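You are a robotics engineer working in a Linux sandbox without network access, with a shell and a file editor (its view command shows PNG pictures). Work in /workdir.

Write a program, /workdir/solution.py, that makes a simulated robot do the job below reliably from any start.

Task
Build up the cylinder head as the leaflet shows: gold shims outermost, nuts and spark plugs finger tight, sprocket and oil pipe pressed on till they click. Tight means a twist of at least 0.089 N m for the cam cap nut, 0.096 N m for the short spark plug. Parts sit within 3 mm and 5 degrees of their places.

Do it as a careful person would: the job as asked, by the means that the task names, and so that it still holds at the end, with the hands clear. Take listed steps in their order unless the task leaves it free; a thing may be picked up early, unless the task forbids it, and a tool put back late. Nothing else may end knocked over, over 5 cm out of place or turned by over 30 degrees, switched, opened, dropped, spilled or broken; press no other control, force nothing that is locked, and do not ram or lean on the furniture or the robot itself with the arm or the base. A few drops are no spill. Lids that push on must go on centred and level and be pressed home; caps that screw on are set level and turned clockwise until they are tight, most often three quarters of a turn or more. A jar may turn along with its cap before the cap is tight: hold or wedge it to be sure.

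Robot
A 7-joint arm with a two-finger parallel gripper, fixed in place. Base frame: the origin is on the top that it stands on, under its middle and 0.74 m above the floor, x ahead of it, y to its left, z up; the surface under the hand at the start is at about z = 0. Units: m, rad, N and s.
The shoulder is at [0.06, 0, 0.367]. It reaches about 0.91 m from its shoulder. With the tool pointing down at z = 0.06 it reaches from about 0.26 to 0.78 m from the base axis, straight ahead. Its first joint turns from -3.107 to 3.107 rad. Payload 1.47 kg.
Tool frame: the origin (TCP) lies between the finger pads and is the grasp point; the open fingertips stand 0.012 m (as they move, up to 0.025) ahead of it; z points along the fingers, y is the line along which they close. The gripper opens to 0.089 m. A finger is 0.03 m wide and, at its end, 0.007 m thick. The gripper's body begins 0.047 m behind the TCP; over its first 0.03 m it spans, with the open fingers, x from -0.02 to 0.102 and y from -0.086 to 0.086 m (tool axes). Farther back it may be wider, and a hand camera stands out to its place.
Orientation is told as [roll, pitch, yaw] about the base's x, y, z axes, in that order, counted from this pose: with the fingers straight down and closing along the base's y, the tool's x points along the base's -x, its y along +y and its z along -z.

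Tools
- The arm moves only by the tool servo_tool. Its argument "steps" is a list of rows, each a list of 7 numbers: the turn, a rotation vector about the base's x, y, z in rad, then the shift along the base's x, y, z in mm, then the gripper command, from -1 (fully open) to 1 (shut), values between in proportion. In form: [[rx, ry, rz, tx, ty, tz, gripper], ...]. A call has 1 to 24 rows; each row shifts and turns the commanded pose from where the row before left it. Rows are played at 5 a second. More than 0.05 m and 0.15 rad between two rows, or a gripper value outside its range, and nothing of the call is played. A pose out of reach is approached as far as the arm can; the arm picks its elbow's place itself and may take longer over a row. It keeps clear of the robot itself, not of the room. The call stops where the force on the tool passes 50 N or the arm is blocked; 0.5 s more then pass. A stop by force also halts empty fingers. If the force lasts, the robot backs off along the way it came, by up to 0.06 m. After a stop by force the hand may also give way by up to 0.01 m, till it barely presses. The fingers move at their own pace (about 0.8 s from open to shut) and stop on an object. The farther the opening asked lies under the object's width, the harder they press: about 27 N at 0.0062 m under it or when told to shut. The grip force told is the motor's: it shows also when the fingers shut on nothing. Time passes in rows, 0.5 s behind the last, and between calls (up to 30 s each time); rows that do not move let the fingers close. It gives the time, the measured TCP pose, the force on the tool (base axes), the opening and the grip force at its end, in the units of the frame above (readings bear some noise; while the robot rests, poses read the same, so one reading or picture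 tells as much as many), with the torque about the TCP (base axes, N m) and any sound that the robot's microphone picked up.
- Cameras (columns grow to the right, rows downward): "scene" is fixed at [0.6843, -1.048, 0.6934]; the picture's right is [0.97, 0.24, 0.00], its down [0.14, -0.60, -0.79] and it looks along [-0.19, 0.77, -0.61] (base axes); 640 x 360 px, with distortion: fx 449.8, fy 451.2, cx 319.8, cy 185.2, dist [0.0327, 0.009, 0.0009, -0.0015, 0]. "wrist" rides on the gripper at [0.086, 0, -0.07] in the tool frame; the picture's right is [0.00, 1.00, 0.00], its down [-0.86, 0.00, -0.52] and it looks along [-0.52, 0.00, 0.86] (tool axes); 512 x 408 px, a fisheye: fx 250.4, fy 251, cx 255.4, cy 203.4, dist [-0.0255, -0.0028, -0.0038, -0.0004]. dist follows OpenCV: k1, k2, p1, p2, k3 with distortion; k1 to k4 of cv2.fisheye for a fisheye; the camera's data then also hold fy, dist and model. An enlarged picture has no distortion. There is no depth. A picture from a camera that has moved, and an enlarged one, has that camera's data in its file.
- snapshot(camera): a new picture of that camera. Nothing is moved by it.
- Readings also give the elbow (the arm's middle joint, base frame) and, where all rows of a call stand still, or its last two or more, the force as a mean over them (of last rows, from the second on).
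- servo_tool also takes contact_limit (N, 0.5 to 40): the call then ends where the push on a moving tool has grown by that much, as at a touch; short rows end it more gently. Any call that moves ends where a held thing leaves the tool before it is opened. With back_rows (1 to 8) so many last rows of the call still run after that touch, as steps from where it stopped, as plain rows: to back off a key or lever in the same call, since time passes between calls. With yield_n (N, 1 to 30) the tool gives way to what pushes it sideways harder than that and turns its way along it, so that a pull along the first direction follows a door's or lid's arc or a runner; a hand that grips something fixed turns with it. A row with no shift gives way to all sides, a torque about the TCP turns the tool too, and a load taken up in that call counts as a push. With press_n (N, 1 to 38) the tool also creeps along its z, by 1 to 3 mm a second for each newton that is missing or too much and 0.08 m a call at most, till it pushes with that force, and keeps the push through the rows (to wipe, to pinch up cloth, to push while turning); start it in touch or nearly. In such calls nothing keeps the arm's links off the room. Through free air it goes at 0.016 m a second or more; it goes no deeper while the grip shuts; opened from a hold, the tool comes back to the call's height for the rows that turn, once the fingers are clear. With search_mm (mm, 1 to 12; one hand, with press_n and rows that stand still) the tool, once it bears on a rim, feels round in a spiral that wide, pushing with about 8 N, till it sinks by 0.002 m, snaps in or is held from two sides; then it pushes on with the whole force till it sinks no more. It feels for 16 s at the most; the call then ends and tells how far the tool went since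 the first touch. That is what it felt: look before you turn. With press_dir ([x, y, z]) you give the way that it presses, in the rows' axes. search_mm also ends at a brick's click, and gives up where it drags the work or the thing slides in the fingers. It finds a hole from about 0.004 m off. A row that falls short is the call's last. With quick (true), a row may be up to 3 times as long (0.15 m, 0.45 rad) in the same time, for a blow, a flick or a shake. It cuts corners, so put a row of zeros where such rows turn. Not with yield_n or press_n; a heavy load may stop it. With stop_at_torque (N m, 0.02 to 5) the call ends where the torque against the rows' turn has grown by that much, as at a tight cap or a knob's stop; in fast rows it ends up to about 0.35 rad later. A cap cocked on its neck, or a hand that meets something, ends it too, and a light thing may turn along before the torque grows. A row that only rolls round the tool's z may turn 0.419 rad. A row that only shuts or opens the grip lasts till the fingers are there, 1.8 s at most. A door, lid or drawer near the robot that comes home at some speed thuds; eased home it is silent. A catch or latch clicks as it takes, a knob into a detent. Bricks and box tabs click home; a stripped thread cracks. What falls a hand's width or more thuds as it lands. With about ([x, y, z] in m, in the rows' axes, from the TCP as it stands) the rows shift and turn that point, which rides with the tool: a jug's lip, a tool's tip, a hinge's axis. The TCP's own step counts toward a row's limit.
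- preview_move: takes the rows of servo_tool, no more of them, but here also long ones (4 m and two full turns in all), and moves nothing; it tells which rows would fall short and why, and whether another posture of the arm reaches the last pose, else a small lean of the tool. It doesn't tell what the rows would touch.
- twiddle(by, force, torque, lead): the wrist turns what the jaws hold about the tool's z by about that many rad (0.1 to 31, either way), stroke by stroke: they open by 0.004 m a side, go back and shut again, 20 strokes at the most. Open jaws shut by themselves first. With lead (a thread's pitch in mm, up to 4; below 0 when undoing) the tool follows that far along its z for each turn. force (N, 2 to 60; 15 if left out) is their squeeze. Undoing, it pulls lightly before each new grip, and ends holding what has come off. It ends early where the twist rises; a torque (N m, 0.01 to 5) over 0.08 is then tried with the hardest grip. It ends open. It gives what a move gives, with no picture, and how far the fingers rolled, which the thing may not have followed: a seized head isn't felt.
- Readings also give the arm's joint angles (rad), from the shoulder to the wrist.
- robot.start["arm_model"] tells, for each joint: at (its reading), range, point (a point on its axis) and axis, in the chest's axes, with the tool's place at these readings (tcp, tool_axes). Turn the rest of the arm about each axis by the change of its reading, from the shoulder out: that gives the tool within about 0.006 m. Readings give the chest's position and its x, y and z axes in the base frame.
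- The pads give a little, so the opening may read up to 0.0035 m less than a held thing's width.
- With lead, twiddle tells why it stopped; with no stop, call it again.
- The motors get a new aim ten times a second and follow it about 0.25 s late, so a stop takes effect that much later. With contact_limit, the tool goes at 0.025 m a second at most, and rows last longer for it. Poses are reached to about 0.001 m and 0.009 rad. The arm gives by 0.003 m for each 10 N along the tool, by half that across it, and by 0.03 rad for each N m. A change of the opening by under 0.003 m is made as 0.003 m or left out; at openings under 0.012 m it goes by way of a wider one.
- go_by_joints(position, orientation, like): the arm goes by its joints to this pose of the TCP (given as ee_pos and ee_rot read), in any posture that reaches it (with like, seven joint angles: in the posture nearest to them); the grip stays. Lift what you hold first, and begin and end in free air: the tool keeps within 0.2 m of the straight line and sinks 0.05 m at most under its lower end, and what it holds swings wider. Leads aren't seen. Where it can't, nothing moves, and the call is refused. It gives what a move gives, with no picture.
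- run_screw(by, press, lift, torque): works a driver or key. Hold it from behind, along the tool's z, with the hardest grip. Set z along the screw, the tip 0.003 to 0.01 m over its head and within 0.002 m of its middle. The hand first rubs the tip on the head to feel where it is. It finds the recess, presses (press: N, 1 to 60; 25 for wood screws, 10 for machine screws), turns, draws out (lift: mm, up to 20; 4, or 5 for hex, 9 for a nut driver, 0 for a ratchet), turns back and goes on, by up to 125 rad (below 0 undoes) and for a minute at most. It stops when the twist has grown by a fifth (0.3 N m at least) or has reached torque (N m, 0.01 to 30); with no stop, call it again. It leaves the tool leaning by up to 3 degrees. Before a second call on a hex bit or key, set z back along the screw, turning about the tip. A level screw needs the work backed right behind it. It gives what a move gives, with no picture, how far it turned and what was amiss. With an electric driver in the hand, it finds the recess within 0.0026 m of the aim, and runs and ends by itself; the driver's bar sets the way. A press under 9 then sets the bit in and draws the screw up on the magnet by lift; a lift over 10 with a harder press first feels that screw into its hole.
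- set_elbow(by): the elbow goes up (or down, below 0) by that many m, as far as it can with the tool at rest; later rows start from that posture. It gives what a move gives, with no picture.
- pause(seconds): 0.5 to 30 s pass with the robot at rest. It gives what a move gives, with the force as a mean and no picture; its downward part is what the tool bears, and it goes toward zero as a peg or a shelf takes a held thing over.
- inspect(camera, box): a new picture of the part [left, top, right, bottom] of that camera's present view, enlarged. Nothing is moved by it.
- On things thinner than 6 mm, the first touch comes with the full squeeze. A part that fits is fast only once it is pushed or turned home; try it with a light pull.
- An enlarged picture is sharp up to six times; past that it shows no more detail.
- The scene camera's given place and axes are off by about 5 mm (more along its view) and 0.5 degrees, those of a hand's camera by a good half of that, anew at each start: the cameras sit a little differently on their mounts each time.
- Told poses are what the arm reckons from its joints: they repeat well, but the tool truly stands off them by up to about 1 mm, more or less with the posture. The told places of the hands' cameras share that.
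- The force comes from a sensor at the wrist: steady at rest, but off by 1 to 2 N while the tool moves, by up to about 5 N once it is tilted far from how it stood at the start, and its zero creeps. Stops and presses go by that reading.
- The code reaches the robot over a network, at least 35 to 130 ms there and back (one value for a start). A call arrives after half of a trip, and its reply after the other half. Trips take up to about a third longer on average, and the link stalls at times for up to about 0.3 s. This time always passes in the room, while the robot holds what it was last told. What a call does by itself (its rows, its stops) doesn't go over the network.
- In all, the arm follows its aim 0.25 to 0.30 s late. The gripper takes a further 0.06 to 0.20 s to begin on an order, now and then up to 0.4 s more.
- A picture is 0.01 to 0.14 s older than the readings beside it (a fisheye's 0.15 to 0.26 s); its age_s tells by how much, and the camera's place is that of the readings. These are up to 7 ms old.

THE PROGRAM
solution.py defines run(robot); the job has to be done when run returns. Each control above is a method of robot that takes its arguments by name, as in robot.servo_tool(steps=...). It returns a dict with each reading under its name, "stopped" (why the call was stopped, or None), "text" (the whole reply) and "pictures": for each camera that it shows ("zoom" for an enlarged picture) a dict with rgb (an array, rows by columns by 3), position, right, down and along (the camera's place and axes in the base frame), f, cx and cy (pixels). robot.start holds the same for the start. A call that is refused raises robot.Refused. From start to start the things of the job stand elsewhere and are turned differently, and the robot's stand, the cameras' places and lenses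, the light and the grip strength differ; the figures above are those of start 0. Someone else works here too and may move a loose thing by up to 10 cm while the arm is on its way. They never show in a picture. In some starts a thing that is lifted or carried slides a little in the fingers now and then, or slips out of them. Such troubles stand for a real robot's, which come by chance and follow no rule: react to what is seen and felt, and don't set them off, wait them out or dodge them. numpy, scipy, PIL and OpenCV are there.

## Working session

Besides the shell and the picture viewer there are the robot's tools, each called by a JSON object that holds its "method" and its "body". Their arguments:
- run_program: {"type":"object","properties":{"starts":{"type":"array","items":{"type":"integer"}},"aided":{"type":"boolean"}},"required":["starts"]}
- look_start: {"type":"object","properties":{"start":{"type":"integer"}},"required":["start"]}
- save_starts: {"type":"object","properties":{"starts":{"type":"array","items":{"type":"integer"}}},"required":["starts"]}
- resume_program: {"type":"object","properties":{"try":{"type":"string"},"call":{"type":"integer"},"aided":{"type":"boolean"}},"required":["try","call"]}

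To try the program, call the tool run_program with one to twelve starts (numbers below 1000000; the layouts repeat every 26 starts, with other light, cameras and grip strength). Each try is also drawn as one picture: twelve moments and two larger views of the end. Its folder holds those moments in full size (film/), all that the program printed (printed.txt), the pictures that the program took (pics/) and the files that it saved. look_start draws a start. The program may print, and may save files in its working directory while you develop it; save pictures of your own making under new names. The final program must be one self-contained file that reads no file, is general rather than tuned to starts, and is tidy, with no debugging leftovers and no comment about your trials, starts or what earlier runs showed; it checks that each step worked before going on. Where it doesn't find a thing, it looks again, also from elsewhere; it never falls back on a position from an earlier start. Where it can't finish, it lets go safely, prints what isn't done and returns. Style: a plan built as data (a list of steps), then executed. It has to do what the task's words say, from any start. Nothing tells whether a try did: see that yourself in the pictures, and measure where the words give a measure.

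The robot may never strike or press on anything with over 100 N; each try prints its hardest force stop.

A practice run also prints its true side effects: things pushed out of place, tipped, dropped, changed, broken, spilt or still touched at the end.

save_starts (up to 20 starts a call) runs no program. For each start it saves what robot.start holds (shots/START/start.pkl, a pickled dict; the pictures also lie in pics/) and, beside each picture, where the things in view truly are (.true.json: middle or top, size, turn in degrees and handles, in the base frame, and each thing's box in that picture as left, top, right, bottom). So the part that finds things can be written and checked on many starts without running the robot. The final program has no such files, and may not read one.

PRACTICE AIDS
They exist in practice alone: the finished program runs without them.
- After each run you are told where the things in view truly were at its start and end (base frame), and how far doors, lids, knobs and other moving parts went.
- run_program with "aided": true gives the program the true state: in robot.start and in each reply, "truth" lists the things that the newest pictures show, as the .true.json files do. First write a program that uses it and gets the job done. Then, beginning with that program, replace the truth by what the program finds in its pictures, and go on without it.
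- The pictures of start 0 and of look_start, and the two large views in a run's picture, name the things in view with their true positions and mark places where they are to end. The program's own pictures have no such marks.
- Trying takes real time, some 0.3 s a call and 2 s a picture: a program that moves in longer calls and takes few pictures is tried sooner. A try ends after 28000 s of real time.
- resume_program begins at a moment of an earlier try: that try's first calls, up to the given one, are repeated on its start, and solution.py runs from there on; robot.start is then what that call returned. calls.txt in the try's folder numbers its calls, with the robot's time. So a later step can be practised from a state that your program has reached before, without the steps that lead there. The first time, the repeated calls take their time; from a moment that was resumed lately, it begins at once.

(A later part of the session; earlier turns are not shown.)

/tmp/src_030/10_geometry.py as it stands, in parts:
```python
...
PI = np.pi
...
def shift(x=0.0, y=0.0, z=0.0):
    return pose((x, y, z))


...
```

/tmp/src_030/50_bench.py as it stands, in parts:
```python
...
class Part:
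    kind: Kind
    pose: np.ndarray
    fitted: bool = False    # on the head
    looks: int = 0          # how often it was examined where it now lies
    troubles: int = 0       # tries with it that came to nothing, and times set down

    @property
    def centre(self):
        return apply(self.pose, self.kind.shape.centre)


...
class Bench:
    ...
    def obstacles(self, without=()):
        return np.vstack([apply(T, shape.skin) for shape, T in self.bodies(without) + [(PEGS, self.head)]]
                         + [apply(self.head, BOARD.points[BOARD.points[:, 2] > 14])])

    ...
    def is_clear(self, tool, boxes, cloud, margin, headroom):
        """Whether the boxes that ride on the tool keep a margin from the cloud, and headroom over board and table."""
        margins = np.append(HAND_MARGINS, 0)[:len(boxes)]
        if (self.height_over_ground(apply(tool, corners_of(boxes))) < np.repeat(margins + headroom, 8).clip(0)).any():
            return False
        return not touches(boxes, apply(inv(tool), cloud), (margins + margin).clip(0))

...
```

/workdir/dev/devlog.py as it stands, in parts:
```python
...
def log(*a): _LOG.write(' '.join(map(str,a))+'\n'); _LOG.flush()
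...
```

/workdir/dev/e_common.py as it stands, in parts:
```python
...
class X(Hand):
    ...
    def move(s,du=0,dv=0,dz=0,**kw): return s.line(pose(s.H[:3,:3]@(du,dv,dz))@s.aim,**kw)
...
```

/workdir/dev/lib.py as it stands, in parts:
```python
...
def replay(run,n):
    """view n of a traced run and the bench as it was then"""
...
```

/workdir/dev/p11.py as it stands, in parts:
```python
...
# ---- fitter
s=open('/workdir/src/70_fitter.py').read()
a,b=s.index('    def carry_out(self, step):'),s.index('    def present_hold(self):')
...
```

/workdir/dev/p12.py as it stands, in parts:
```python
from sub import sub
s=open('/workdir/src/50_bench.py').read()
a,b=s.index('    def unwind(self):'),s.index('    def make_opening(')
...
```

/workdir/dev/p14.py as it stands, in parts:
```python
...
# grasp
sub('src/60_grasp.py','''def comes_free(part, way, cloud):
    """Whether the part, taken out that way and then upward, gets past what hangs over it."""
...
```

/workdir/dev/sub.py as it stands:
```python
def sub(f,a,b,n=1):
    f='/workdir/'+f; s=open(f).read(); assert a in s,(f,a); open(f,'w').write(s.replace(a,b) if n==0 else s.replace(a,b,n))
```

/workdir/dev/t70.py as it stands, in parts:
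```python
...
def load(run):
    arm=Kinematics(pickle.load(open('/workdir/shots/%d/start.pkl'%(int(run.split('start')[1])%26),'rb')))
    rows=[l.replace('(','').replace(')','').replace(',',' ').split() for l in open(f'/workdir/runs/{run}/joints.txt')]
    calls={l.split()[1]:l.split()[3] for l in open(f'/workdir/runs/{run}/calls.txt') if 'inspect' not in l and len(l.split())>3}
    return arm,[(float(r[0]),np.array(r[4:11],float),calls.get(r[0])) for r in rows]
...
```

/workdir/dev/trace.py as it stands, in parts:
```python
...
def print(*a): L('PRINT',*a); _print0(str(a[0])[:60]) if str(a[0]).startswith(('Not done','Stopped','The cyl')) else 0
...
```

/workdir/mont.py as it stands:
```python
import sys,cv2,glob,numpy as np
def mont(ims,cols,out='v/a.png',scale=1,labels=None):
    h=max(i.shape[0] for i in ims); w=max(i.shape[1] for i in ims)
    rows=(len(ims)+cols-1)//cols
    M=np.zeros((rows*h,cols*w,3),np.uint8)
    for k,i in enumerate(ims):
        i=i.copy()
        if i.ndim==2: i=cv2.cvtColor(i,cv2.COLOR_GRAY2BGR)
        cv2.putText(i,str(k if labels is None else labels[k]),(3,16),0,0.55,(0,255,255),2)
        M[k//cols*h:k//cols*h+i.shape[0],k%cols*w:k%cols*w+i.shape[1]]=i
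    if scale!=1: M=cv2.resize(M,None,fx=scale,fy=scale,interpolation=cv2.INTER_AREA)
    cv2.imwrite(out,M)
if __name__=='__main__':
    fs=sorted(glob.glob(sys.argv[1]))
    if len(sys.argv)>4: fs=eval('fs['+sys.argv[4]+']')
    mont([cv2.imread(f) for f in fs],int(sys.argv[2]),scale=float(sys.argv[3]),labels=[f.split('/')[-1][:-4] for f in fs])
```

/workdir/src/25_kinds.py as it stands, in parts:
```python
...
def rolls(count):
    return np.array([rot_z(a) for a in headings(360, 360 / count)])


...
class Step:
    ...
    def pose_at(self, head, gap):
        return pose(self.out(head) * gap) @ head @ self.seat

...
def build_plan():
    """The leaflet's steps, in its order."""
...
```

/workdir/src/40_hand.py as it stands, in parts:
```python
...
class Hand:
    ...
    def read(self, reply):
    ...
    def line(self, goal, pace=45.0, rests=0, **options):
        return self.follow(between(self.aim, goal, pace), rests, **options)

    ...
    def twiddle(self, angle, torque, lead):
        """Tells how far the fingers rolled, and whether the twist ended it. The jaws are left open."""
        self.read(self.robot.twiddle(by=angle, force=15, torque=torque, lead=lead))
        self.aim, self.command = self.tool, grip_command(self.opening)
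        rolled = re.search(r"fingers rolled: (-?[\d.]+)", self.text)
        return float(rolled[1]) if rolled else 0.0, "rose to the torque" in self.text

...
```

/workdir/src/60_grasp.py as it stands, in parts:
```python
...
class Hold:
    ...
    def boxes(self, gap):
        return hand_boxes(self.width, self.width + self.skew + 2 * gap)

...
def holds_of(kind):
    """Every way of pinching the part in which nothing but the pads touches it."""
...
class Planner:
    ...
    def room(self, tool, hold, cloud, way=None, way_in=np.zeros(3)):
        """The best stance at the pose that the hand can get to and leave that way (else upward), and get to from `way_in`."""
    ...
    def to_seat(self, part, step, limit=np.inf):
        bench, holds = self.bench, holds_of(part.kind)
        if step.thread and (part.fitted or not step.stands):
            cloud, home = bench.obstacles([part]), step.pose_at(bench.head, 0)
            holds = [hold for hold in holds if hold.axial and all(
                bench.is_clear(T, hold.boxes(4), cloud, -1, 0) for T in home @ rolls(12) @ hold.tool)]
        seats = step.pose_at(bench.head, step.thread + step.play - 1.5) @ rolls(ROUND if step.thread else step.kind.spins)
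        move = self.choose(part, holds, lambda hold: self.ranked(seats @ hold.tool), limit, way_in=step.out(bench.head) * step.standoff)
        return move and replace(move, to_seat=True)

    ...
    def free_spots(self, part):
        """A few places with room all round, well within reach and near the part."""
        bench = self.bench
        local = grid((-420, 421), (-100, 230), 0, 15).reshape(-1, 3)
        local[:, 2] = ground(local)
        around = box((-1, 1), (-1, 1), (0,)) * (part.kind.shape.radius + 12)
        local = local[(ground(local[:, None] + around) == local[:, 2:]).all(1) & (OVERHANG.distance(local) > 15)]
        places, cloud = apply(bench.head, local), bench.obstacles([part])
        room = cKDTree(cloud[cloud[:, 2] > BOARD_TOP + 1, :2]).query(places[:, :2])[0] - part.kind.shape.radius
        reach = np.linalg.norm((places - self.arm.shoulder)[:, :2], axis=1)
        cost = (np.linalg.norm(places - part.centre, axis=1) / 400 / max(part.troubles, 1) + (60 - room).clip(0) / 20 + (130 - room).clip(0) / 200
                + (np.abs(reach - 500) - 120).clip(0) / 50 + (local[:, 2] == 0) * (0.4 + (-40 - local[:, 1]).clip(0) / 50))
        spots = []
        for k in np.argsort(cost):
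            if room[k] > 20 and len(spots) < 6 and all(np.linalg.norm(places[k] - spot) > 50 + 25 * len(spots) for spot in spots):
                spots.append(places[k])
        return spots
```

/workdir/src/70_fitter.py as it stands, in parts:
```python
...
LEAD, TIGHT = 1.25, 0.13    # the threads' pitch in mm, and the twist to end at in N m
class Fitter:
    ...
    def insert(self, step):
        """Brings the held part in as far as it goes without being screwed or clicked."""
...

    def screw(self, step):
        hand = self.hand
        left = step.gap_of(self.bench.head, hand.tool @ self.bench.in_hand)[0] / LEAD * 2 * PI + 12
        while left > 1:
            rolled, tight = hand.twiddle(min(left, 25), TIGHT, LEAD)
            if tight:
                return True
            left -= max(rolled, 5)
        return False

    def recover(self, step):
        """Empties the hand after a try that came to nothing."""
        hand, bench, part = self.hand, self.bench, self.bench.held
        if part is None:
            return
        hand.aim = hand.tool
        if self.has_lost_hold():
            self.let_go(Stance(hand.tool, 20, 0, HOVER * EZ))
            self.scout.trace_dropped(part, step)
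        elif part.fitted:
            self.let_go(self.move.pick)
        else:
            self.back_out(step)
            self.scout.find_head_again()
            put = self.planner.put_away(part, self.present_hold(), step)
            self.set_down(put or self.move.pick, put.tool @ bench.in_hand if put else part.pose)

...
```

```bash
cd /workdir; sed -n 180,232p runs/032_start6/log.txt | cut -c1-260; grep -n "twiddle" runs/032_start6/calls.txt | cut -c1-200 | head -20
```

```text
 722.8   route [13] -0.22 0.01 1.00 2.98 -0.05 0.15 0.04 pred -0.87 0.68 0.09 2.22 0.92 1.17 -2.89 is -0.21 0.00 1.01 2.98 0.02 0.15 -0.01 room 50
 722.8   set down 
 722.8 PRINT cap at (50, 0): stopped on the way
 726.1   route [9] -0.21 0.00 1.01 2.98 0.02 0.15 -0.01 pred -0.13 -0.70 0.76 2.42 0.60 1.08 -0.48 is 0.21 -0.55 0.52 2.44 0.35 0.97 -0.28 room 50
 730.3   route [13] 0.21 -0.55 0.52 2.44 0.35 0.97 -0.28 pred 1.78 -0.76 -2.55 2.35 0.93 0.80 -2.77 is 0.06 0.90 -0.81 2.30 1.58 1.68 -3.01 room 50
 733.7    said ['stopped in row 7: TOUCH'] at (-423.5,-67.5,28.2) F (0.2,0.1,0.7) w64.0
 734.8    said ['stopped in row 1: TOUCH'] at (-423.6,-67.3,28.2) F (0.2,0.1,0.8) w64.0
 737.0   set down 0.62/0.96/0.95/0.60/0.96/0.96/0.96/0.35
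 742.4    said ['out of reach, approached as far as the arm can: row 1'] at (-421.8,-72.1,144.6) F (0.3,-0.0,0.1) w74.0
 743.7   route [16, 2] 0.04 0.88 -0.79 2.29 1.57 1.66 -3.01 pred 0.50 0.22 -0.82 2.38 0.44 0.86 0.38 is 0.62 0.26 -0.94 2.37 0.50 0.87 0.35 room 50
 747.1 examine cap True (-422.3,-68.5,9.1)z-0.00 moved (-1.8,-3.5,0.1) ev 211 211 124 65 41 34 es 213/0.87 213/0.87 97/0.61 15/0.43 -37/0.32 -30/0.33  TRUE-est(0.3,0.1,-0.1) t90
 747.1 PLAN cap at (50, 0) (-422.3,-68.5,9.1)z-0.00 DOWN c2.9 w64 -10/0 o74 > 60/0 o74 at (-429.2,-64.7,25.8) 3s
 752.6   track True 0.93 len338 moved (0.2,-0.5,-0.0)  TRUE-est(0.1,0.6,-0.1) t90
 757.6   grip w64.0 0.95 dhand(0.1,0.3,-0.0) (-0.2,0.0,0.2)  TRUE-est(0.2,-0.1,-0.1) t90
 765.2    said ['stopped in row 7: TOUCH'] at (-429.0,-65.1,25.1) F (-0.3,0.1,0.7) w64.0
 766.3    said ['stopped in row 1: TOUCH'] at (-428.7,-65.1,25.0) F (-0.0,-0.2,0.4) w64.0
 768.3   set down 1.00/1.00/1.00/0.53/1.00/1.00/1.00/1.00
 776.3 examine cap True (-422.3,-68.8,8.9)z1.00 moved (-1.6,-2.3,-0.6) ev 234 227 109 40 38 47 es 268/0.99 268/0.99 37/0.48 -73/0.24 -84/0.22 -31/0.33  TRUE-est(0.3,-0.6,1.1) t0
 776.3 PLAN cap at (50, 0) (-422.3,-68.8,8.9)z1.00 seat c0.1 w64 0/0 o74 > 0/0 o74 at (50.0,0.0,127.0) 0s
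 779.7   track True 0.97 len338 moved (0.4,-0.1,0.1)  TRUE-est(-0.0,-0.5,1.0) t0
 784.6   grip w64.0 0.97 dhand(-0.2,0.3,-0.1) (0.1,-0.0,-0.1)  TRUE-est(0.4,-0.2,0.9) t0
 789.8   seat 0.90/0.90 slid (0.3,-0.0,-0.3) dhand(0.0,-0.0,0.0) (-0.0,-0.0,0.0) head 0.82 (-0.1,0.2,-0.2) off (-0.3,-0.6,38.2)  TRUE-est(0.5,0.4,0.5) t0
 791.2   seat 0.87/0.88 slid (0.2,-0.0,-0.2) dhand(0.0,-0.0,-0.0) (-0.0,-0.0,0.0) head 0.78 (-0.1,-0.0,-0.3) off (-0.5,-0.0,26.5)  TRUE-est(0.7,0.0,0.3) t0
 795.2   push True gap -0.1 aside 0.9 F (-0.8,0.0,2.4)
 797.3   gauge views 1 best 0.95 head 0.81 gap -0.8 aside 0.3  TRUE-est(0.8,-0.2,1.3) t0
 807.0 examine nut True (-258.1,33.5,21.2)z1.00 moved (-0.2,-0.4,-0.3) ev 86 84 30 26 25 80 es 103/0.97 103/0.97 9/0.45 7/0.44 1/0.41  TRUE-est(0.2,-0.1,0.8) t0
 807.0 PLAN nut at (-50, -23) (-258.1,33.5,21.2)z1.00 seat c0.3 w13 0/0 o21 > 0/0 o23 at (-50.0,-23.0,154.7) 1s
 812.2   track True 0.99 len126 moved (-0.4,0.1,0.0)  TRUE-est(0.6,-0.2,0.8) t0
 816.7   grip w12.8 0.95 dhand(-0.4,0.3,-0.0) (-0.0,-0.0,-0.0)  TRUE-est(0.1,-0.5,0.8) t0
 821.7   seat 0.95/0.95 slid (0.1,-0.0,-0.1) dhand(0.0,-0.0,0.0) (-0.0,-0.0,-0.0) head 0.89 (-0.2,0.1,-0.3) off (-0.5,-1.3,22.1)  TRUE-est(0.9,0.2,0.7) t0
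 823.0   seat 0.95/0.96 slid (0.4,0.0,-0.4) dhand(0.0,-0.0,0.0) (-0.0,-0.0,-0.0) head 0.87 (-0.4,-0.1,-0.2) off (0.3,-0.2,11.5)  TRUE-est(1.3,0.3,0.1) t0
 825.8    said ['stopped in row 4: TOUCH'] at (-50.9,-21.8,152.6) F (-0.2,-0.2,0.3) w12.8
 825.8   push True gap 6.8 aside 0.7 F (-0.2,-0.2,0.3)
 827.2    said ['stopped in row 4: TOUCH'] at (-50.9,-21.8,152.6) F (-0.3,-0.4,0.2) w12.8
 887.6    said ['fingers rolled: 19.024', 'strokes: 7'] at (-50.1,-22.3,148.1) F (-0.2,-0.1,0.0) w21.2
 933.9    said ['fingers rolled: 5.149', 'strokes: 6', 'stopped: the twist at the wrist rose to the torque asked for'] at (-49.4,-22.5,146.8) F (0.0,0.3,0.0) w20.8
 934.9   gauge views 1 best 0.86 head 0.89 gap 2.0 aside 0.0  TRUE-est(0.0,0.1,0.5) t0
 940.7 examine nut True (-261.3,86.3,21.2)z1.00 moved (0.1,-0.8,-0.2) ev 90 89 30 30 29 73 es 107/0.99 107/0.99 10/0.45 8/0.44 13/0.49  TRUE-est(0.5,0.1,0.8) t0
 940.7 PLAN nut at (-50, 23) (-261.3,86.3,21.2)z1.00 seat c0.1 w13 0/0 o23 > 0/0 o23 at (-50.0,23.0,154.7) 0s
 945.4   track True 1.00 len126 moved (0.5,-0.9,0.0)  TRUE-est(-0.0,1.0,0.8) t0
 950.1   grip w12.8 0.99 dhand(-0.4,0.4,-0.0) (-0.0,-0.1,-0.0)  TRUE-est(0.2,0.2,0.7) t0
 955.4   seat 0.88/0.89 slid (0.4,-0.0,-0.3) dhand(0.0,-0.0,0.0) (-0.0,-0.0,-0.0) head 0.86 (-0.2,0.1,-0.1) off (-0.4,-0.2,21.3)  TRUE-est(0.7,0.2,0.3) t0
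 956.8   seat 0.88/0.88 slid (-0.2,-0.0,0.2) dhand(0.0,-0.0,0.0) (-0.0,-0.0,-0.0) head 0.84 (0.0,-0.1,0.1) off (-0.7,0.2,10.8)  TRUE-est(0.8,-0.0,0.6) t0
 959.5    said ['stopped in row 4: TOUCH'] at (-48.5,22.2,153.5) F (-0.6,0.1,-0.1) w12.8
 959.5   push True gap 7.0 aside 0.4 F (-0.6,0.1,-0.1)
 961.0    said ['stopped in row 4: TOUCH'] at (-48.4,22.0,153.4) F (-0.9,-0.1,0.6) w12.8
1021.6    said ['fingers rolled: 18.326', 'strokes: 7'] at (-49.5,23.2,148.7) F (-0.5,0.0,-0.2) w21.2
1082.1    said ['fingers rolled: 15.708', 'strokes: 6'] at (-49.5,23.7,147.0) F (-0.5,0.2,0.4) w21.2
1105.2    said ['fingers rolled: 1.902', 'strokes: 3', 'stopped: the twist at the wrist rose to the torque asked for'] at (-49.7,23.8,147.1) F (-0.3,-0.1,-0.1) w21.2
1106.2   gauge views 1 best 0.68 head 0.90 gap -0.2 aside 0.1  TRUE-est(0.2,1.0,-0.3) t0
1111.8 examine nut True (40.5,-137.6,6.6)z-0.00 moved (0.1,-0.9,0.0) ev 69 69 2 10 77 55 es 93/0.97 93/0.97 -22/0.28 -18/0.31  TRUE-est(0.4,0.5,0.4) t90
1111.8 ASIDE nut at (50, -23) (40.5,-137.6,6.6)z-0.00 c3.8 w15 0/0 to (-298.6,-96.3,42.0)
1111.8 PLAN nut at (50, -23) (40.5,-137.6,6.6)z-0.00 DOWN c3.8 w15 0/0 o25 > 61/0 o25 at (-298.6,-96.3,42.0) 4s
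520:520 887.6 s twiddle
521:521 933.9 s twiddle
545:545 1021.6 s twiddle
546:546 1082.1 s twiddle
547:547 1105.2 s twiddle
602:602 1249.6 s twiddle
603:603 1325.4 s twiddle
738:738 1579.2 s twiddle
739:739 1638.6 s twiddle
740:740 1672.6 s twiddle
878:878 1933.2 s twiddle
879:879 1969.0 s twiddle
927:927 2091.9 s twiddle
928:928 2128.1 s twiddle
```

```bash
cd /workdir; cat > dev/thr.py <<'EOF'
import re,sys,glob
for d in sorted(sum((glob.glob('/workdir/runs/%s*'%a) for a in sys.argv[1:]),[])):
    try: L=open(d+'/log.txt').read().split('\n')
    except: continue
    print(d.split('/')[-1]); cur=None
    for l in L:
        m=re.search(r'PLAN (nut|plug) at (\(.*?\)).* seat .* at (\(.*?\))',l)
        if m: cur=dict(name=m[1]+m[2],plan=m[3].split(',')[2][:-1],r=[],z=[],push='',z0=''); continue
        if not cur: continue
        m=re.search(r'push True gap (\S+)',l)
        if m: cur['push']=m[1]
        m=re.search(r"TOUCH'\] at \(.*?,.*?,(.*?)\)",l)
        if m: cur['z0']=m[1]
        m=re.search(r"rolled: ([\d.]+)', 'strokes: (\d+)'(.*?)\] at \(.*?,.*?,(.*?)\)",l)
        if m: cur['r'].append((float(m[1]),int(m[2]),'T' if 'torque' in m[3] else m[3][:60])); cur['z'].append(m[4])
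        m=re.search(r'gauge views (\d) best (\S+) .*gap (\S+) aside \S+\s*(TRUE-est\S+)?',l)
        if m and cur['r']:
            print('  %-16s plan %s push %s z0 %s total %.1f'%(cur['name'],cur['plan'],cur['push'],cur['z0'],sum(r[0] for r in cur['r'])),' '.join('%.1f/%d%s'%r for r in cur['r']),'z',cur['z'][-1],'gap',m[3],'m',m[2],m[4] or ''); cur=None
EOF
python3 dev/thr.py 028 032
```

```text
028_start16
  nut(-50, -23)    plan 157.7 push 7.4 z0 155.6 total 36.0 18.5/7 17.5/8T z 147.6 gap -0.0 m 0.71 TRUE-est(-0.5,1.4,-0.5)
  nut(-50, 23)     plan 157.7 push 7.4 z0 155.7 total 36.3 18.3/7 18.0/8T z 148.3 gap -0.0 m 0.69 TRUE-est(-0.4,0.4,-0.5)
  nut(50, -23)     plan 157.7 push 7.6 z0 157.5 total 36.3 19.2/7 17.1/8T z 150.5 gap 0.0 m 0.82 TRUE-est(-0.4,1.4,-0.5)
  nut(50, 23)      plan 157.7 push 7.3 z0 156.8 total 36.1 19.0/7 17.1/8T z 149.1 gap 0.0 m 0.87 TRUE-est(-0.4,0.4,-0.5)
  plug(-50, -64)   plan 116.4 push 4.4 z0 111.8 total 24.8 19.0/7 5.8/4T z 106.6 gap 0.3 m 0.73 
  plug(50, -64)    plan 123.4 push 5.0 z0 119.4 total 24.8 19.0/7 5.8/4T z 114.8 gap 0.3 m 0.73 
028_start17
028_start19
  nut(-50, -23)    plan 154.7 push 7.3 z0 152.5 total 36.3 19.2/7 17.1/8T z 146.6 gap -0.1 m 0.79 TRUE-est(-0.2,-1.0,-0.4)
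  nut(-50, 23)     plan 154.7 push 7.5 z0 153.7 total 36.2 19.0/7 17.2/8 0.0/2T z 147.0 gap -0.2 m 0.66 TRUE-est(-0.1,-1.1,-0.3)
  nut(50, -23)     plan 157.7 push 6.8 z0 157.1 total 35.9 18.9/7 17.1/8T z 149.0 gap 0.1 m 0.73 TRUE-est(-0.0,0.1,-0.6)
  nut(50, 23)      plan 157.7 push 7.6 z0 156.9 total 36.3 19.2/7 17.1/8T z 150.3 gap -0.2 m 0.90 TRUE-est(-0.1,0.1,-0.3)
  plug(-50, -64)   plan 123.4 push 3.3 z0 118.0 total 24.8 19.0/7 5.8/4T z 112.8 gap 0.6 m 0.71 
  plug(50, -64)    plan 116.4 push 5.3 z0 113.6 total 24.8 19.0/7 5.8/4T z 110.1 gap 0.3 m 0.79 
028_start21
  nut(-50, -23)    plan 154.7 push 7.6 z0 153.4 total 36.3 19.2/7 17.1/8T z 147.1 gap -0.5 m 0.73 TRUE-est(0.8,-0.1,-0.0)
  nut(-50, 23)     plan 157.7 push 7.6 z0 156.7 total 36.1 19.0/7 17.1/8T z 151.6 gap -0.3 m 0.60 TRUE-est(0.2,0.0,-0.2)
  nut(50, -23)     plan 157.7 push 5.6 z0 156.9 total 36.2 19.2/7 17.0/8T z 151.7 gap -0.3 m 0.76 TRUE-est(0.5,0.7,-0.2)
  nut(50, 23)      plan 154.7 push 8.0 z0 154.3 total 36.3 19.2/7 17.1/8T z 147.7 gap -0.4 m 0.77 TRUE-est(0.2,0.7,-0.1)
  plug(-50, -64)   plan 123.4 push 4.5 z0 119.5 total 25.4 19.0/7 6.3/5T z 114.0 gap -0.3 m 0.73 
  plug(50, -64)    plan 116.4 push 5.5 z0 113.8 total 24.8 19.0/7 5.8/4T z 109.8 gap 0.0 m 0.79 
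032_start17
  nut(-50, -23)    plan 157.7 push 7.3 z0 156.8 total 35.9 18.9/7 17.1/8T z 149.7 gap -0.4 m 0.88 TRUE-est(0.3,0.9,-0.1)
  nut(-50, 23)     plan 157.7 push 6.5 z0 155.4 total 36.1 19.0/7 17.1/8T z 147.9 gap -0.1 m 0.84 TRUE-est(0.4,0.9,-0.4)
  nut(50, -23)     plan 157.7 push 7.4 z0 156.2 total 36.1 19.9/7 16.2/8T z 148.7 gap -0.2 m 0.95 TRUE-est(0.4,0.8,-0.3)
  nut(50, 23)      plan 157.7 push 7.4 z0 157.3 total 36.3 19.2/7 17.1/8T z 150.1 gap -0.3 m 0.92 TRUE-est(0.4,0.7,-0.2)
  plug(-50, -64)   plan 123.4 push 5.6 z0 120.0 total 24.8 19.0/7 5.8/4T z 115.2 gap 0.4 m 0.69 
  plug(50, -64)    plan 116.4 push 5.9 z0 112.8 total 24.7 19.0/7 5.7/4T z 108.0 gap 0.2 m 0.69 
032_start5
  nut(-50, -23)    plan 157.7 push 7.3 z0 157.4 total 36.3 18.9/7 17.5/8T z 150.1 gap -0.0 m 0.82 TRUE-est(0.2,0.1,-0.5)
  nut(-50, 23)     plan 157.7 push 7.2 z0 156.0 total 36.4 19.2/7 15.7/6 1.5/3T z 147.5 gap -0.3 m 0.74 TRUE-est(0.1,0.2,-0.2)
  nut(50, -23)     plan 154.7 push 7.1 z0 152.2 total 35.5 18.9/7 14.0/7 2.6/3T z 147.3 gap 0.2 m 0.79 TRUE-est(0.4,-0.2,-0.7)
  nut(50, 23)      plan 154.7 push 7.4 z0 153.7 total 35.2 18.9/7 14.5/7 1.9/3T z 147.2 gap 0.2 m 0.68 TRUE-est(0.3,0.0,-0.7)
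  plug(-50, -64)   plan 123.4 push 3.9 z0 118.4 total 24.6 19.0/7 5.5/4T z 113.1 gap 1.0 m 0.74 
  plug(50, -64)    plan 123.4 push 4.6 z0 119.7 total 25.0 18.9/7 6.1/5T z 113.9 gap -0.1 m 0.63 
032_start6
  nut(-50, -23)    plan 154.7 push 6.8 z0 152.6 total 24.2 19.0/7 5.1/6T z 146.8 gap 2.0 m 0.86 TRUE-est(0.0,0.1,0.5)
  nut(-50, 23)     plan 154.7 push 7.0 z0 153.4 total 35.9 18.3/7 15.7/6 1.9/3T z 147.1 gap -0.2 m 0.68 TRUE-est(0.2,1.0,-0.3)
  nut(50, -23)     plan 154.7 push 7.4 z0 154.3 total 36.1 18.3/7 17.8/8T z 146.7 gap -0.2 m 0.94 TRUE-est(0.3,-0.1,-0.3)
  nut(50, 23)      plan 154.7 push 7.6 z0 153.0 total 35.0 18.2/7 12.7/7 4.1/4T z 147.3 gap -0.2 m 0.96 TRUE-est(0.3,-0.0,-0.3)
  plug(-50, -64)   plan 123.4 push 4.9 z0 119.4 total 24.8 19.0/7 5.8/4T z 114.8 gap 0.3 m 0.73 
  plug(50, -64)    plan 116.4 push 4.4 z0 111.6 total 24.8 19.0/7 5.8/4T z 107.5 gap 0.1 m 0.77 
032_start8
  nut(-50, -23)    plan 157.7 push 7.9 z0 156.3 total 36.1 19.0/7 17.1/8T z 148.6 gap -0.2 m 0.68 TRUE-est(0.9,-0.2,-0.3)
  nut(-50, 23)     plan 157.7 push 7.6 z0 156.6 total 36.3 19.2/7 17.1/8T z 149.6 gap -0.3 m 0.71 TRUE-est(0.2,-0.2,-0.2)
  nut(50, -23)     plan 154.7 push 7.6 z0 154.1 total 36.3 19.2/7 17.1/8T z 147.8 gap -0.0 m 0.74 TRUE-est(-0.2,-0.1,-0.5)
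  nut(50, 23)      plan 154.7 push 7.3 z0 154.2 total 36.1 18.5/7 17.6/8T z 147.6 gap -0.3 m 0.61 TRUE-est(0.6,-0.1,-0.2)
  plug(-50, -64)   plan 123.4 push 5.5 z0 120.2 total 24.8 19.0/7 5.8/4T z 116.7 gap 0.3 m 0.74 
  plug(50, -64)    plan 123.4 push 4.7 z0 118.7 total 25.0 19.2/7 5.8/4T z 113.8 gap 0.3 m 0.67 
```

```bash
cd /workdir/dev; cat lib.py | head -60; cat > t80.py <<'EOF'
from lib import *
view,bench=replay('032_start6',int(sys.argv[1]) if len(sys.argv)>1 else 300)
plan=build_plan()
print([(p.kind.name,p.fitted) for p in bench.parts if p.fitted])
for k in (11,12,13,14,18,19):
    step=plan[k]; home=step.pose_at(bench.head,0)
    part=min([p for p in bench.parts if p.kind is step.kind],key=lambda p:np.linalg.norm(p.centre-home[:3,3]))
    cloud=bench.obstacles([part])
    for hold in holds_of(step.kind):
        if hold.axial and hold.tool[2,2]<0:
            ok=[m for m in (-1,0,0.5,1,1.5,2,2.5,3,4) if all(bench.is_clear(T,hold.boxes(4),cloud,m,0) for T in home@rolls(24)@hold.tool)]
            print(step,'w',hold.width,'cost %.2f'%hold.cost,'z %.1f'%(home@hold.tool)[2,3],ok[-1:] )
EOF
ls ../runs/032_start6/ov | tail -2; python3 t80.py $(ls ../runs/032_start6/ov | tail -1 | cut -c1-3)
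```

```text
import glob,sys,pickle
sys.path.insert(0,'/workdir')
from mont import mont
for _f in sorted(glob.glob('/workdir/src/[1-8]*.py')): exec(compile(open(_f).read(),_f,'exec'))
np.set_printoptions(precision=2,suppress=True,linewidth=170)
def over(view,items,s=1,crop=None,gamma=.8,screens=()):
    im=(255*(view.rgb[:,:,::-1]/255.)**gamma).astype(np.uint8); o=np.zeros(2)
    if crop is not None:
        c=view.project(np.array(crop[0])); h=crop[1]*view.scale_at(np.array(crop[0])); o=c-h; s=crop[2]/(2*h)
        im=cv2.warpAffine(im,np.array([[s,0,-o[0]*s],[0,s,-o[1]*s]]),(crop[2],crop[2]),flags=cv2.INTER_CUBIC)
    elif s!=1: im=cv2.warpAffine(im,np.array([[s,0,0],[0,s,0.]]),tuple(int(v) for v in view.size*s),flags=cv2.INTER_CUBIC)
    for k,(shape,T) in enumerate(items):
        for q in outline(shape,T,view,screens)[1]: cv2.circle(im,tuple(np.round((q-o)*s*8).astype(int)),7,(0,0,255) if k%2==0 else (255,0,255),-1,cv2.LINE_AA,3)
    return im
def show(T): return 'p%s z%s x%s'%(T[:3,3].round(1),T[:3,2].round(2),T[:3,0].round(2))
def survey(s,run='*'):
    d=pickle.load(open(sorted(glob.glob(f'/workdir/runs/{run}_start{s}/survey.pkl'))[-1],'rb'))
    d['views']=[]
    for p in d['pics']:
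        p['rgb']=cv2.imdecode(p['rgb'],1); v=View(p,d['mounting']); v.tag=p['tag']; v.tool=v.told@inv(CAMERA); d['views'].append(v)
    return d
import json
def rawview(run,n,mounting=np.eye(4)):
    f=sorted(glob.glob(f'/workdir/runs/{run}/pics/*zoom.png'))[n-1]; p=json.load(open(f[:-3]+'json')); p['rgb']=cv2.imread(f)[:,:,::-1]
    v=View(p,mounting); v.tool=v.told@inv(CAMERA); return v
class FakeHand: pass
_states={}
def replay(run,n):
    """view n of a traced run and the bench as it was then"""
    if run not in _states:
        _states[run]=[]
        with open(f'/workdir/runs/{run}/state.pkl','rb') as f:
            while f.peek(1): _states[run].append(pickle.load(f))
    d=_states[run][n-1]; v=rawview(run,n,d['mounting']); v.told=d['told']; v.camera=v.told@d['mounting']; v.tool=v.told@inv(CAMERA); v.focal,v.middle=d['focal'],d['middle']
    v.fingers=[(fingers_shape(round(d['opening'])),v.tool)]; v.truth=d['truth']
    h=FakeHand(); h.arm=Kinematics(pickle.load(open('/workdir/shots/%d/start.pkl'%(int(run.split('start')[1])%26),'rb'))); h.opening=d['opening']; h.aim=h.tool=d['tool']; h.joints=d['joints']
    b=Bench(h); b.head,b.leaflet=d['head'],d['leaflet']; b.parts=[Part(KINDS[k],T,f,l) for k,T,f,l in d['parts']]
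    b.held=None if d['held'] is None else b.parts[d['held']]; b.in_hand=d['in_hand']
    return v,b
HOMES=[(n,KINDS[n].homes[0]) for n in ('camshaft','spacer','sprocket','oil pipe')]; SHIM_POSTS=np.array(SHIMS[0].homes)
264_seat.jpg
265_gauge.jpg
[('camshaft', True), ('spacer', True), ('sprocket', True), ('oil pipe', True), ('gold shim', True), ('gold shim', True), ('blue shim', True), ('cap', True), ('plug', True), ('tappet', True), ('tappet', True), ('cap', True), ('tappet', True), ('nut', True), ('nut', True), ('nut', True), ('plug', True), ('tappet', True), ('nut', True), ('blue shim', True)]
nut at (-50, -23) w 13 cost 0.06 z 150.0 [2.5]
nut at (-50, -23) w 13 cost 0.00 z 147.0 [0]
nut at (-50, -23) w 15 cost 0.66 z 150.0 [3]
nut at (-50, -23) w 15 cost 0.60 z 147.0 [0]
nut at (-50, -23) w 13 cost 0.06 z 143.0 []
nut at (-50, -23) w 13 cost 0.00 z 140.0 []
nut at (-50, -23) w 15 cost 0.66 z 143.0 []
nut at (-50, -23) w 15 cost 0.60 z 140.0 []
nut at (-50, 23) w 13 cost 0.06 z 150.0 [2.5]
nut at (-50, 23) w 13 cost 0.00 z 147.0 [0]
nut at (-50, 23) w 15 cost 0.66 z 150.0 [3]
nut at (-50, 23) w 15 cost 0.60 z 147.0 [0]
nut at (-50, 23) w 13 cost 0.06 z 143.0 []
nut at (-50, 23) w 13 cost 0.00 z 140.0 []
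nut at (-50, 23) w 15 cost 0.66 z 143.0 []
nut at (-50, 23) w 15 cost 0.60 z 140.0 []
nut at (50, -23) w 13 cost 0.06 z 150.0 [2.5]
nut at (50, -23) w 13 cost 0.00 z 147.0 [0.5]
nut at (50, -23) w 15 cost 0.66 z 150.0 [3]
nut at (50, -23) w 15 cost 0.60 z 147.0 [0.5]
nut at (50, -23) w 13 cost 0.06 z 143.0 []
nut at (50, -23) w 13 cost 0.00 z 140.0 []
nut at (50, -23) w 15 cost 0.66 z 143.0 []
nut at (50, -23) w 15 cost 0.60 z 140.0 []
nut at (50, 23) w 13 cost 0.06 z 150.0 [2.5]
nut at (50, 23) w 13 cost 0.00 z 147.0 [0.5]
nut at (50, 23) w 15 cost 0.66 z 150.0 [3]
nut at (50, 23) w 15 cost 0.60 z 147.0 [0.5]
nut at (50, 23) w 13 cost 0.06 z 143.0 []
nut at (50, 23) w 13 cost 0.00 z 140.0 []
nut at (50, 23) w 15 cost 0.66 z 143.0 []
nut at (50, 23) w 15 cost 0.60 z 140.0 []
plug at (-50, -64) w 12 cost 0.06 z 111.7 [-1]
plug at (-50, -64) w 12 cost 0.00 z 108.7 []
plug at (-50, -64) w 12 cost 0.06 z 118.7 [-1]
plug at (-50, -64) w 12 cost 0.00 z 115.7 [-1]
plug at (-50, -64) w 10.6 cost 0.46 z 127.7 [4]
plug at (-50, -64) w 10.6 cost 0.40 z 124.7 [4]
plug at (-50, -64) w 23 cost 1.06 z 94.7 []
plug at (-50, -64) w 23 cost 1.00 z 91.7 []
plug at (50, -64) w 12 cost 0.06 z 111.7 [-1]
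plug at (50, -64) w 12 cost 0.00 z 108.7 [-1]
plug at (50, -64) w 12 cost 0.06 z 118.7 [1.5]
plug at (50, -64) w 12 cost 0.00 z 115.7 [-1]
plug at (50, -64) w 10.6 cost 0.46 z 127.7 [4]
plug at (50, -64) w 10.6 cost 0.40 z 124.7 [4]
plug at (50, -64) w 23 cost 1.06 z 94.7 []
plug at (50, -64) w 23 cost 1.00 z 91.7 []
```

```bash
cd /workdir/dev; cat > t80.py <<'EOF'
from lib import *
view,bench=replay('032_start6',265)
plan=build_plan()
for k in (11,12,13,14,18,19):
    step=plan[k]; home=step.pose_at(bench.head,0)
    part=min([p for p in bench.parts if p.kind is step.kind],key=lambda p:np.linalg.norm(p.centre-home[:3,3]))
    cloud=bench.obstacles([part]); print(step,end=': ')
    for hold in holds_of(step.kind):
        if hold.axial and hold.tool[2,2]<0:
            ok=[m for m in (0,1,1.5,2,2.5,3) if all(bench.is_clear(T,hold.boxes(4),cloud,-1,0) for T in step.pose_at(bench.head,-m)@rolls(12)@hold.tool)]
            if ok: print('w%d z%.1f'%(hold.width,(home@hold.tool)[2,3]),ok[-1],end=' | ')
    print()
EOF
python3 t80.py
```

```text
nut at (-50, -23): w13 z150.0 3 | w13 z147.0 0 | w15 z150.0 3 | w15 z147.0 0 | 
nut at (-50, 23): w13 z150.0 3 | w13 z147.0 0 | w15 z150.0 3 | w15 z147.0 0 | 
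nut at (50, -23): w13 z150.0 3 | w13 z147.0 0 | w15 z150.0 3 | w15 z147.0 0 | 
nut at (50, 23): w13 z150.0 3 | w13 z147.0 0 | w15 z150.0 3 | w15 z147.0 0 | 
plug at (-50, -64): w12 z111.7 1.5 | w12 z118.7 3 | w12 z115.7 3 | w10 z127.7 3 | w10 z124.7 3 | 
plug at (50, -64): w12 z111.7 3 | w12 z108.7 0 | w12 z118.7 3 | w12 z115.7 3 | w10 z127.7 3 | w10 z124.7 3 | 
```

```bash
cd /workdir/dev; cat > p17.py <<'EOF'
from sub import sub
sub('src/60_grasp.py','cloud, home = bench.obstacles([part]), step.pose_at(bench.head, 0)','cloud, home = bench.obstacles([part]), step.pose_at(bench.head, -2)')
sub('src/50_bench.py','''    troubles: int = 0       # tries with it that came to nothing, and times set down
''','''    troubles: int = 0       # tries with it that came to nothing, and times set down
    screwed: float = 0.0    # how far it has been turned along its thread, mm
''')
s=open('/workdir/src/70_fitter.py').read()
a=s.index('    def screw(self, step):'); b=s.index('    def recover(self, step):')
s=s[:a]+'''    def screw(self, step):
        """Turns the part till the twist rises. Short of the thread's end, that counts only if it recurs with the fingers higher up."""
        hand, part, has_risen = self.hand, step.part, False
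        lowest, left = (step.pose_at(self.bench.head, 0) @ self.move.hold.tool)[2, 3], max(step.thread - part.screwed, 0)
        for _ in range(5):
            had_risen, (rolled, has_risen) = has_risen, hand.twiddle(min(left / LEAD * 2 * PI + 6, 25), TIGHT, LEAD)
            part.screwed += rolled / (2 * PI) * LEAD
            left = max(step.thread - part.screwed, 0)
            if has_risen and (left < 0.2 or had_risen and rolled < 1):
                return True
            hand.line(shift(z=np.clip(lowest + left + has_risen - hand.aim[2, 3], 0, 3)) @ hand.aim, rests=1)
        return False

'''+s[b:]
open('/workdir/src/70_fitter.py','w').write(s)
EOF
python3 p17.py; cd ..; sed -n 168,181p runs/032_start6/log.txt | cut -c1-260; awk '$1>708 && $1<745' runs/032_start6/joints.txt; python3 - <<'EOF'
import pickle
s=pickle.load(open('/workdir/shots/6/start.pkl','rb')); print(s['arm_model']['range'])
EOF
```

```text
 689.5   grip w64.0 0.97 dhand(-0.3,0.3,-0.1) (-0.2,-0.0,0.3)  TRUE-est(0.3,0.1,0.6) t0
 693.5   seat 0.96/0.97 slid (0.0,-0.0,-0.0) dhand(0.0,-0.0,-0.0) (-0.0,-0.0,0.0) head 0.85 (0.2,-0.2,-0.2) off (-0.1,-0.3,38.5)  TRUE-est(0.0,0.6,0.2) t0
 694.9   seat 0.93/0.93 slid (0.0,-0.0,-0.0) dhand(0.0,-0.0,-0.0) (-0.0,-0.0,0.0) head 0.84 (0.1,0.0,-0.3) off (-0.5,-0.4,26.4)  TRUE-est(0.6,0.5,0.5) t0
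 699.3    said ['stopped in row 10: TOUCH'] at (-48.6,0.5,126.0) F (-0.3,0.1,0.7) w64.0
 699.3   push True gap 0.3 aside 0.7 F (-0.3,0.1,0.7)
 701.4   gauge views 1 best 0.85 head 0.89 gap -0.5 aside 0.3  TRUE-est(0.8,-0.0,1.0) t0
 708.4 examine cap True (-150.2,124.7,24.5)z-1.00 moved (-0.2,-0.2,0.0) ev 236 239 25 63 33 95 es 251/0.94 251/0.94 -57/0.27 -16/0.37 -85/0.21 16/0.43  TRUE-est(0.5,0.5,0.5) t180
 708.4 ASIDE cap at (50, 0) (-150.2,124.7,24.5)z-1.00 c9.7 w64 0/0 to (-425.3,-38.6,28.1)
 708.4 PLAN cap at (50, 0) (-150.2,124.7,24.5)z-1.00 DOWN c9.7 w64 0/0 o74 > 62/0 o74 at (-425.3,-38.6,28.1) 3s
 714.6   track True 0.96 len344 moved (-0.2,-0.1,-0.0)  TRUE-est(0.7,0.5,0.5) t180
 719.8   grip w64.0 0.91 dhand(-1.1,0.3,-0.1) (-0.1,-0.1,0.1)  TRUE-est(0.2,-0.4,0.4) t180
 722.8    said ["stopped in row 3: the arm was blocked (arm near the robot's body); the commanded pose is now the measured one"] at (-144.0,117.2,87.1) F (-0.1,-0.1,-0.4) w64.0
 722.8   route [13] -0.22 0.01 1.00 2.98 -0.05 0.15 0.04 pred -0.87 0.68 0.09 2.22 0.92 1.17 -2.89 is -0.21 0.00 1.01 2.98 0.02 0.15 -0.01 room 50
 722.8   set down 
708.4 (233.4,182.7,170.5) 0.28 -0.38 0.70 2.83 0.12 0.81 -0.78 [-0.0168, 0.014, 0.6542]
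714.6 (241.0,186.7,77.9) -0.01 0.09 0.68 2.96 -0.44 0.12 0.31 [0.126, 0.0319, 0.6551]
715.5 (241.8,185.6,77.9) -0.02 0.09 0.68 2.96 -0.44 0.12 0.30 [0.127, 0.0319, 0.6551]
717.8 (241.5,186.1,36.7) 0.50 0.34 0.01 2.80 -1.26 0.00 0.99 [0.1889, 0.072, 0.6251]
719.8 (240.9,185.6,36.7) 0.51 0.34 0.00 2.80 -1.27 -0.00 0.99 [0.1889, 0.072, 0.6251]
721.3 (240.7,185.7,86.1) -0.22 0.01 1.00 2.98 -0.05 0.15 0.04 [0.0997, 0.0361, 0.6601]
722.8 (241.0,185.7,87.1) -0.21 0.00 1.01 2.98 0.02 0.15 -0.01 [0.0972, 0.038, 0.6598]
726.1 (332.1,282.7,368.7) 0.21 -0.55 0.52 2.44 0.35 0.97 -0.28 [-0.058, 0.0019, 0.6401]
730.3 (424.9,-93.7,67.8) 0.06 0.90 -0.81 2.30 1.58 1.68 -3.01 [0.313, -0.0241, 0.5218]
731.4 (425.4,-93.4,44.2) 0.02 0.96 -0.76 2.26 1.62 1.68 -3.04 [0.323, -0.0321, 0.5041]
733.7 (426.1,-93.5,28.2) -0.01 1.00 -0.72 2.23 1.64 1.67 -3.05 [0.3281, -0.0371, 0.491]
734.8 (425.9,-93.6,28.2) -0.01 1.00 -0.72 2.23 1.64 1.67 -3.05 [0.3279, -0.0379, 0.4911]
736.0 (425.8,-93.6,28.1) -0.01 1.00 -0.72 2.23 1.64 1.67 -3.05 [0.3279, -0.0379, 0.4911]
737.0 (425.9,-93.7,68.3) 0.04 0.88 -0.79 2.29 1.57 1.66 -3.01 [0.31, -0.0291, 0.5251]
741.0 (430.6,-92.4,144.7) 0.96 0.80 -1.40 2.33 1.11 1.26 -0.36 [0.2263, 0.1478, 0.5649]
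742.4 (430.7,-91.8,144.6) 0.51 0.27 -0.87 2.39 0.63 0.85 -0.04 [0.1761, 0.0191, 0.641]
743.7 (430.4,-92.2,155.3) 0.62 0.26 -0.94 2.37 0.50 0.87 0.35 [0.1701, 0.026, 0.642]
[[-3.05433, 3.05433], [-2.02458, 2.05949], [-3.05433, 3.05433], [-0.05236, 3.15905], [-3.05433, 3.05433], [-1.65806, 3.10669], [-3.05433, 3.05433]]
```

```bash
cd /workdir; python3 - <<'EOF'
import sys; sys.path.insert(0,'dev')
from sub import sub
sub('src/60_grasp.py','''            if room[k] > 20 and len(spots) < 6 and all(np.linalg.norm(places[k] - spot) > 50 + 25 * len(spots) for spot in spots):
''','''            is_apart = all(np.linalg.norm(places[k] - spot) > 50 + 25 * len(spots) for spot in spots)
            if len(spots) < 6 and room[k] > 20 and reach[k] > 280 and is_apart:
''')
EOF
awk '$1>1300 && $1<1700' runs/032_start5/log.txt | grep -v "rolled\|seat \|route" | cut -c1-230; ls runs/032_start5/ov | tail -50 | tr '\n' ' '
```

```text
1306.5    said ['heard: snap'] at (0.0,33.4,147.3) F (-7.0,7.6,26.1) w0.0
1309.8   click True tool (-0.6,35.3,147.6)
1310.8   gauge views 1 best 0.72 head 0.94 gap 0.2 aside 0.1 
1317.5 examine plug True (251.5,-48.3,24.5)z-0.01 moved (0.8,-0.1,-0.5) ev 93 91 86 96 83 79 es 146/0.74 146/0.74 143/0.74 151/0.75 131/0.70 128/0.70 
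1317.5 ASIDE plug at (-50, -64) (251.5,-48.3,24.5)z-0.01 c3.9 w23 25/0 to (-391.5,78.8,33.7)
1317.5 PLAN plug at (-50, -64) (251.5,-48.3,24.5)z-0.01 DOWN c3.9 w23 25/0 o33 > 16/0 o35 at (-391.5,78.8,33.7) 13s
1334.0   track True 0.69 len342 moved (0.4,-0.7,0.0) 
1338.7   grip w24.4 0.71 dhand(-0.3,0.6,-0.2) (-0.0,-0.2,-0.0) 
1342.1    said ['heard: thud', 'stopped in row 6: the held thing left the tool; the commanded pose is now the measured one'] at (188.9,-38.6,193.0) F (0.0,0.0,-0.2) w0.0
1342.1   set down 
1342.1 PRINT plug at (-50, -64): it slipped out of the fingers
1350.2   verify  dropped 0
1350.2 stock plug(-419,-48,10 z0.0) plug(269,-57,25 z0.0) shims ['g', 'b', 'g', 'b'] 3s
1359.5 examine plug True (269.9,-57.7,23.9)z0.09 moved (0.4,0.1,-1.5) ev 53 53 66 54 62 -30 es 119/0.67 119/0.68 133/0.70 115/0.67 125/0.68 -41/0.30 
1359.5 ASIDE plug at (-50, -64) (269.9,-57.7,23.9)z0.09 c7.6 w13 29/0 to (-393.8,99.9,34.5)
1359.5 PLAN plug at (-50, -64) (269.9,-57.7,23.9)z0.09 DOWN c7.6 w13 29/0 o27 > 24/0 o33 at (-393.8,99.9,34.5) 7s
1369.3   track True 0.69 len330 moved (0.1,0.2,-0.0) 
1372.8    said ['stopped in row 5: TOUCH'] at (238.7,-52.4,44.5) F (0.8,0.4,-0.6) w27.9
1374.1   grip w19.6 0.39 dhand(0.0,0.0,0.0) (0.0,0.0,0.0) 
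1376.0 PRINT plug at (-50, -64): the fingers did not get it
1382.7 examine plug True (272.1,-56.9,23.3)z0.01 moved (-0.6,2.1,-0.7) ev 57 49 70 71 52 26 es 122/0.67 120/0.68 118/0.67 119/0.67 119/0.67 83/0.59 
1382.7 ASIDE plug at (-50, -64) (272.1,-56.9,23.3)z0.01 c5.9 w13 34/0 to (-145.9,142.0,55.2)
1382.7 PLAN plug at (-50, -64) (272.1,-56.9,23.3)z0.01 DOWN c5.9 w13 34/0 o33 > 24/0 o35 at (-145.9,142.0,55.2) 9s
1394.7   track True 0.57 len333 moved (0.2,-0.6,0.0) 
1399.3   grip w19.6 0.34 dhand(0.0,0.0,0.0) (0.0,0.0,0.0) 
1402.2 PRINT plug at (-50, -64): the fingers did not get it
1413.0 examine plug True (-418.7,-48.5,10.0)z-0.00 moved (-0.1,0.6,-0.4) ev 142 133 135 147 61 137 es 125/0.68 122/0.67 112/0.65 120/0.67 30/0.47 119/0.67 
1418.3   track True 0.68 len313 moved (0.4,0.0,0.0) 
1422.6   grip w10.8 0.70 dhand(-0.0,0.1,0.0) (-0.0,0.1,-0.0) 
1433.5    said ['stopped in row 4: TOUCH'] at (-70.5,-63.9,117.4) F (0.6,-0.3,0.3) w10.8
1433.5   push True gap 5.8 aside 0.6 F (0.6,-0.3,0.3)
1435.7   gauge views 1 best 0.55 head 0.91 gap 3.8 aside 0.2 
1444.3   track True 0.51 len296 moved (-0.7,0.9,0.0) 
1448.7   grip w11.2 0.57 dhand(-0.2,0.5,-0.0) (0.1,0.3,0.0) 
1450.0    said ['stopped in row 1: TOUCH'] at (-50.3,-62.9,118.4) F (0.4,-0.1,-0.5) w11.2
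1450.0   push True gap 3.9 aside 1.6 F (0.4,-0.1,-0.5)
1451.5    said ['stopped in row 5: TOUCH'] at (-50.3,-62.9,118.4) F (0.4,0.1,-0.3) w11.2
1550.6   gauge views 1 best 0.74 head 0.90 gap 1.0 aside 0.1 
1559.0 examine plug True (274.4,-52.7,23.8)z0.03 moved (-4.8,2.1,0.5) ev -58 35 50 48 23 24 es -41/0.31 124/0.69 129/0.70 102/0.64 108/0.64 100/0.63 
1559.0 ASIDE plug at (50, -64) (274.4,-52.7,23.8)z0.03 c6.0 w74 40/0 to (-415.3,-50.8,28.1)
1559.0 PLAN plug at (50, -64) (274.4,-52.7,23.8)z0.03 DOWN c6.0 w74 40/0 o79 > 30/0 o84 at (-415.3,-50.8,28.1) 7s
1571.0   track True 0.69 len326 moved (0.0,-0.2,0.0) 
1579.6 PRINT plug at (50, -64): the fingers did not get it
1586.8 examine plug False (274.5,-52.9,23.8)z0.03 moved (0.0,0.0,0.0) ev -99 -42 -51 -47 -53 -52 es -148/0.05 -67/0.22 -68/0.21 -66/0.22 -89/0.16 -90/0.19 
1595.4   verify  dropped 0
1595.4 stock plug(244,-45,23 z0.0) shims ['g', 'b', 'g', 'b'] 2s
1603.7 examine plug True (245.2,-44.5,25.4)z-0.00 moved (-0.8,0.4,1.6) ev 59 63 62 56 55 36 es 138/0.73 135/0.71 142/0.74 132/0.72 92/0.61 83/0.59 
1603.7 ASIDE plug at (50, -64) (245.2,-44.5,25.4)z-0.00 c2.7 w12 29/14 to (-420.1,47.4,33.4)
1603.7 PLAN plug at (50, -64) (245.2,-44.5,25.4)z-0.00 DOWN c2.7 w12 29/14 o22 > 20/0 o22 at (-420.1,47.4,33.4) 3s
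1610.7   track True 0.65 len345 moved (-0.1,-0.9,-0.0) 
1615.1   grip w11.2 0.60 dhand(0.2,0.2,0.2) (0.1,-0.2,-0.1) 
1616.4    said ['stopped in row 3: the held thing left the tool; the commanded pose is now the measured one'] at (259.5,-34.2,96.1) F (0.4,0.2,-0.7) w0.0
1616.4 PRINT plug at (50, -64): it slipped out of the fingers
1624.3   verify  dropped 0
1624.3 stock plug(262,-49,26 z0.1) shims ['g', 'b', 'g', 'b'] 2s
1633.1 examine plug True (262.0,-48.7,23.2)z-0.00 moved (-0.3,-0.4,-3.5) ev 35 55 72 76 69 9 es 127/0.69 137/0.73 139/0.71 136/0.73 136/0.71 63/0.54 
1633.1 ASIDE plug at (50, -64) (262.0,-48.7,23.2)z-0.00 c4.3 w13 24/0 to (-404.5,-65.6,38.0)
1633.1 PLAN plug at (50, -64) (262.0,-48.7,23.2)z-0.00 DOWN c4.3 w13 24/0 o31 > 14/0 o33 at (-404.5,-65.6,38.0) 36s
1667.3   track True 0.74 len331 moved (0.0,-0.3,0.0) 
1671.9   grip w19.6 0.60 dhand(0.7,0.8,0.3) (0.0,-0.1,0.1) 
1683.9    said ['stopped in row 7: TOUCH'] at (-402.2,-65.2,38.7) F (1.0,0.1,-0.3) w18.5
1685.2    said ['stopped in row 1: TOUCH'] at (-402.0,-65.4,38.6) F (0.7,0.1,0.0) w18.5
1687.4   set down 0.50/0.65/0.63/0.49/0.58/0.57/0.33/0.57
1692.9 examine plug True (-426.9,-73.8,10.1)z0.00 moved (1.6,2.6,-0.2) ev 92 32 71 72 30 79 es 111/0.65 5/0.41 107/0.65 113/0.66 -33/0.33 106/0.64 
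1699.0   track True 0.69 len342 moved (-0.1,-0.7,0.0) 
158_stock.jpg 159_stock.jpg 160_examine.jpg 161_examine.jpg 162_track.jpg 163_grip.jpg 164_examine.jpg 165_examine.jpg 166_track.jpg 167_grip.jpg 168_examine.jpg 169_examine.jpg 170_track.jpg 171_grip.jpg 172_seat.jpg 173_seat.jpg 174_gauge.jpg 175_track.jpg 176_grip.jpg 177_gauge.jpg 178_examine.jpg 179_examine.jpg 180_track.jpg 181_examine.jpg 182_examine.jpg 183_stock.jpg 184_stock.jpg 185_examine.jpg 186_examine.jpg 187_track.jpg 188_grip.jpg 189_stock.jpg 190_stock.jpg 191_examine.jpg 192_examine.jpg 193_track.jpg 194_grip.jpg 195_down.jpg 196_examine.jpg 197_examine.jpg 198_track.jpg 199_grip.jpg 200_seat.jpg 201_seat.jpg 202_seat.jpg 203_seat.jpg 204_gauge.jpg 205_track.jpg 206_grip.jpg 207_gauge.jpg 
```

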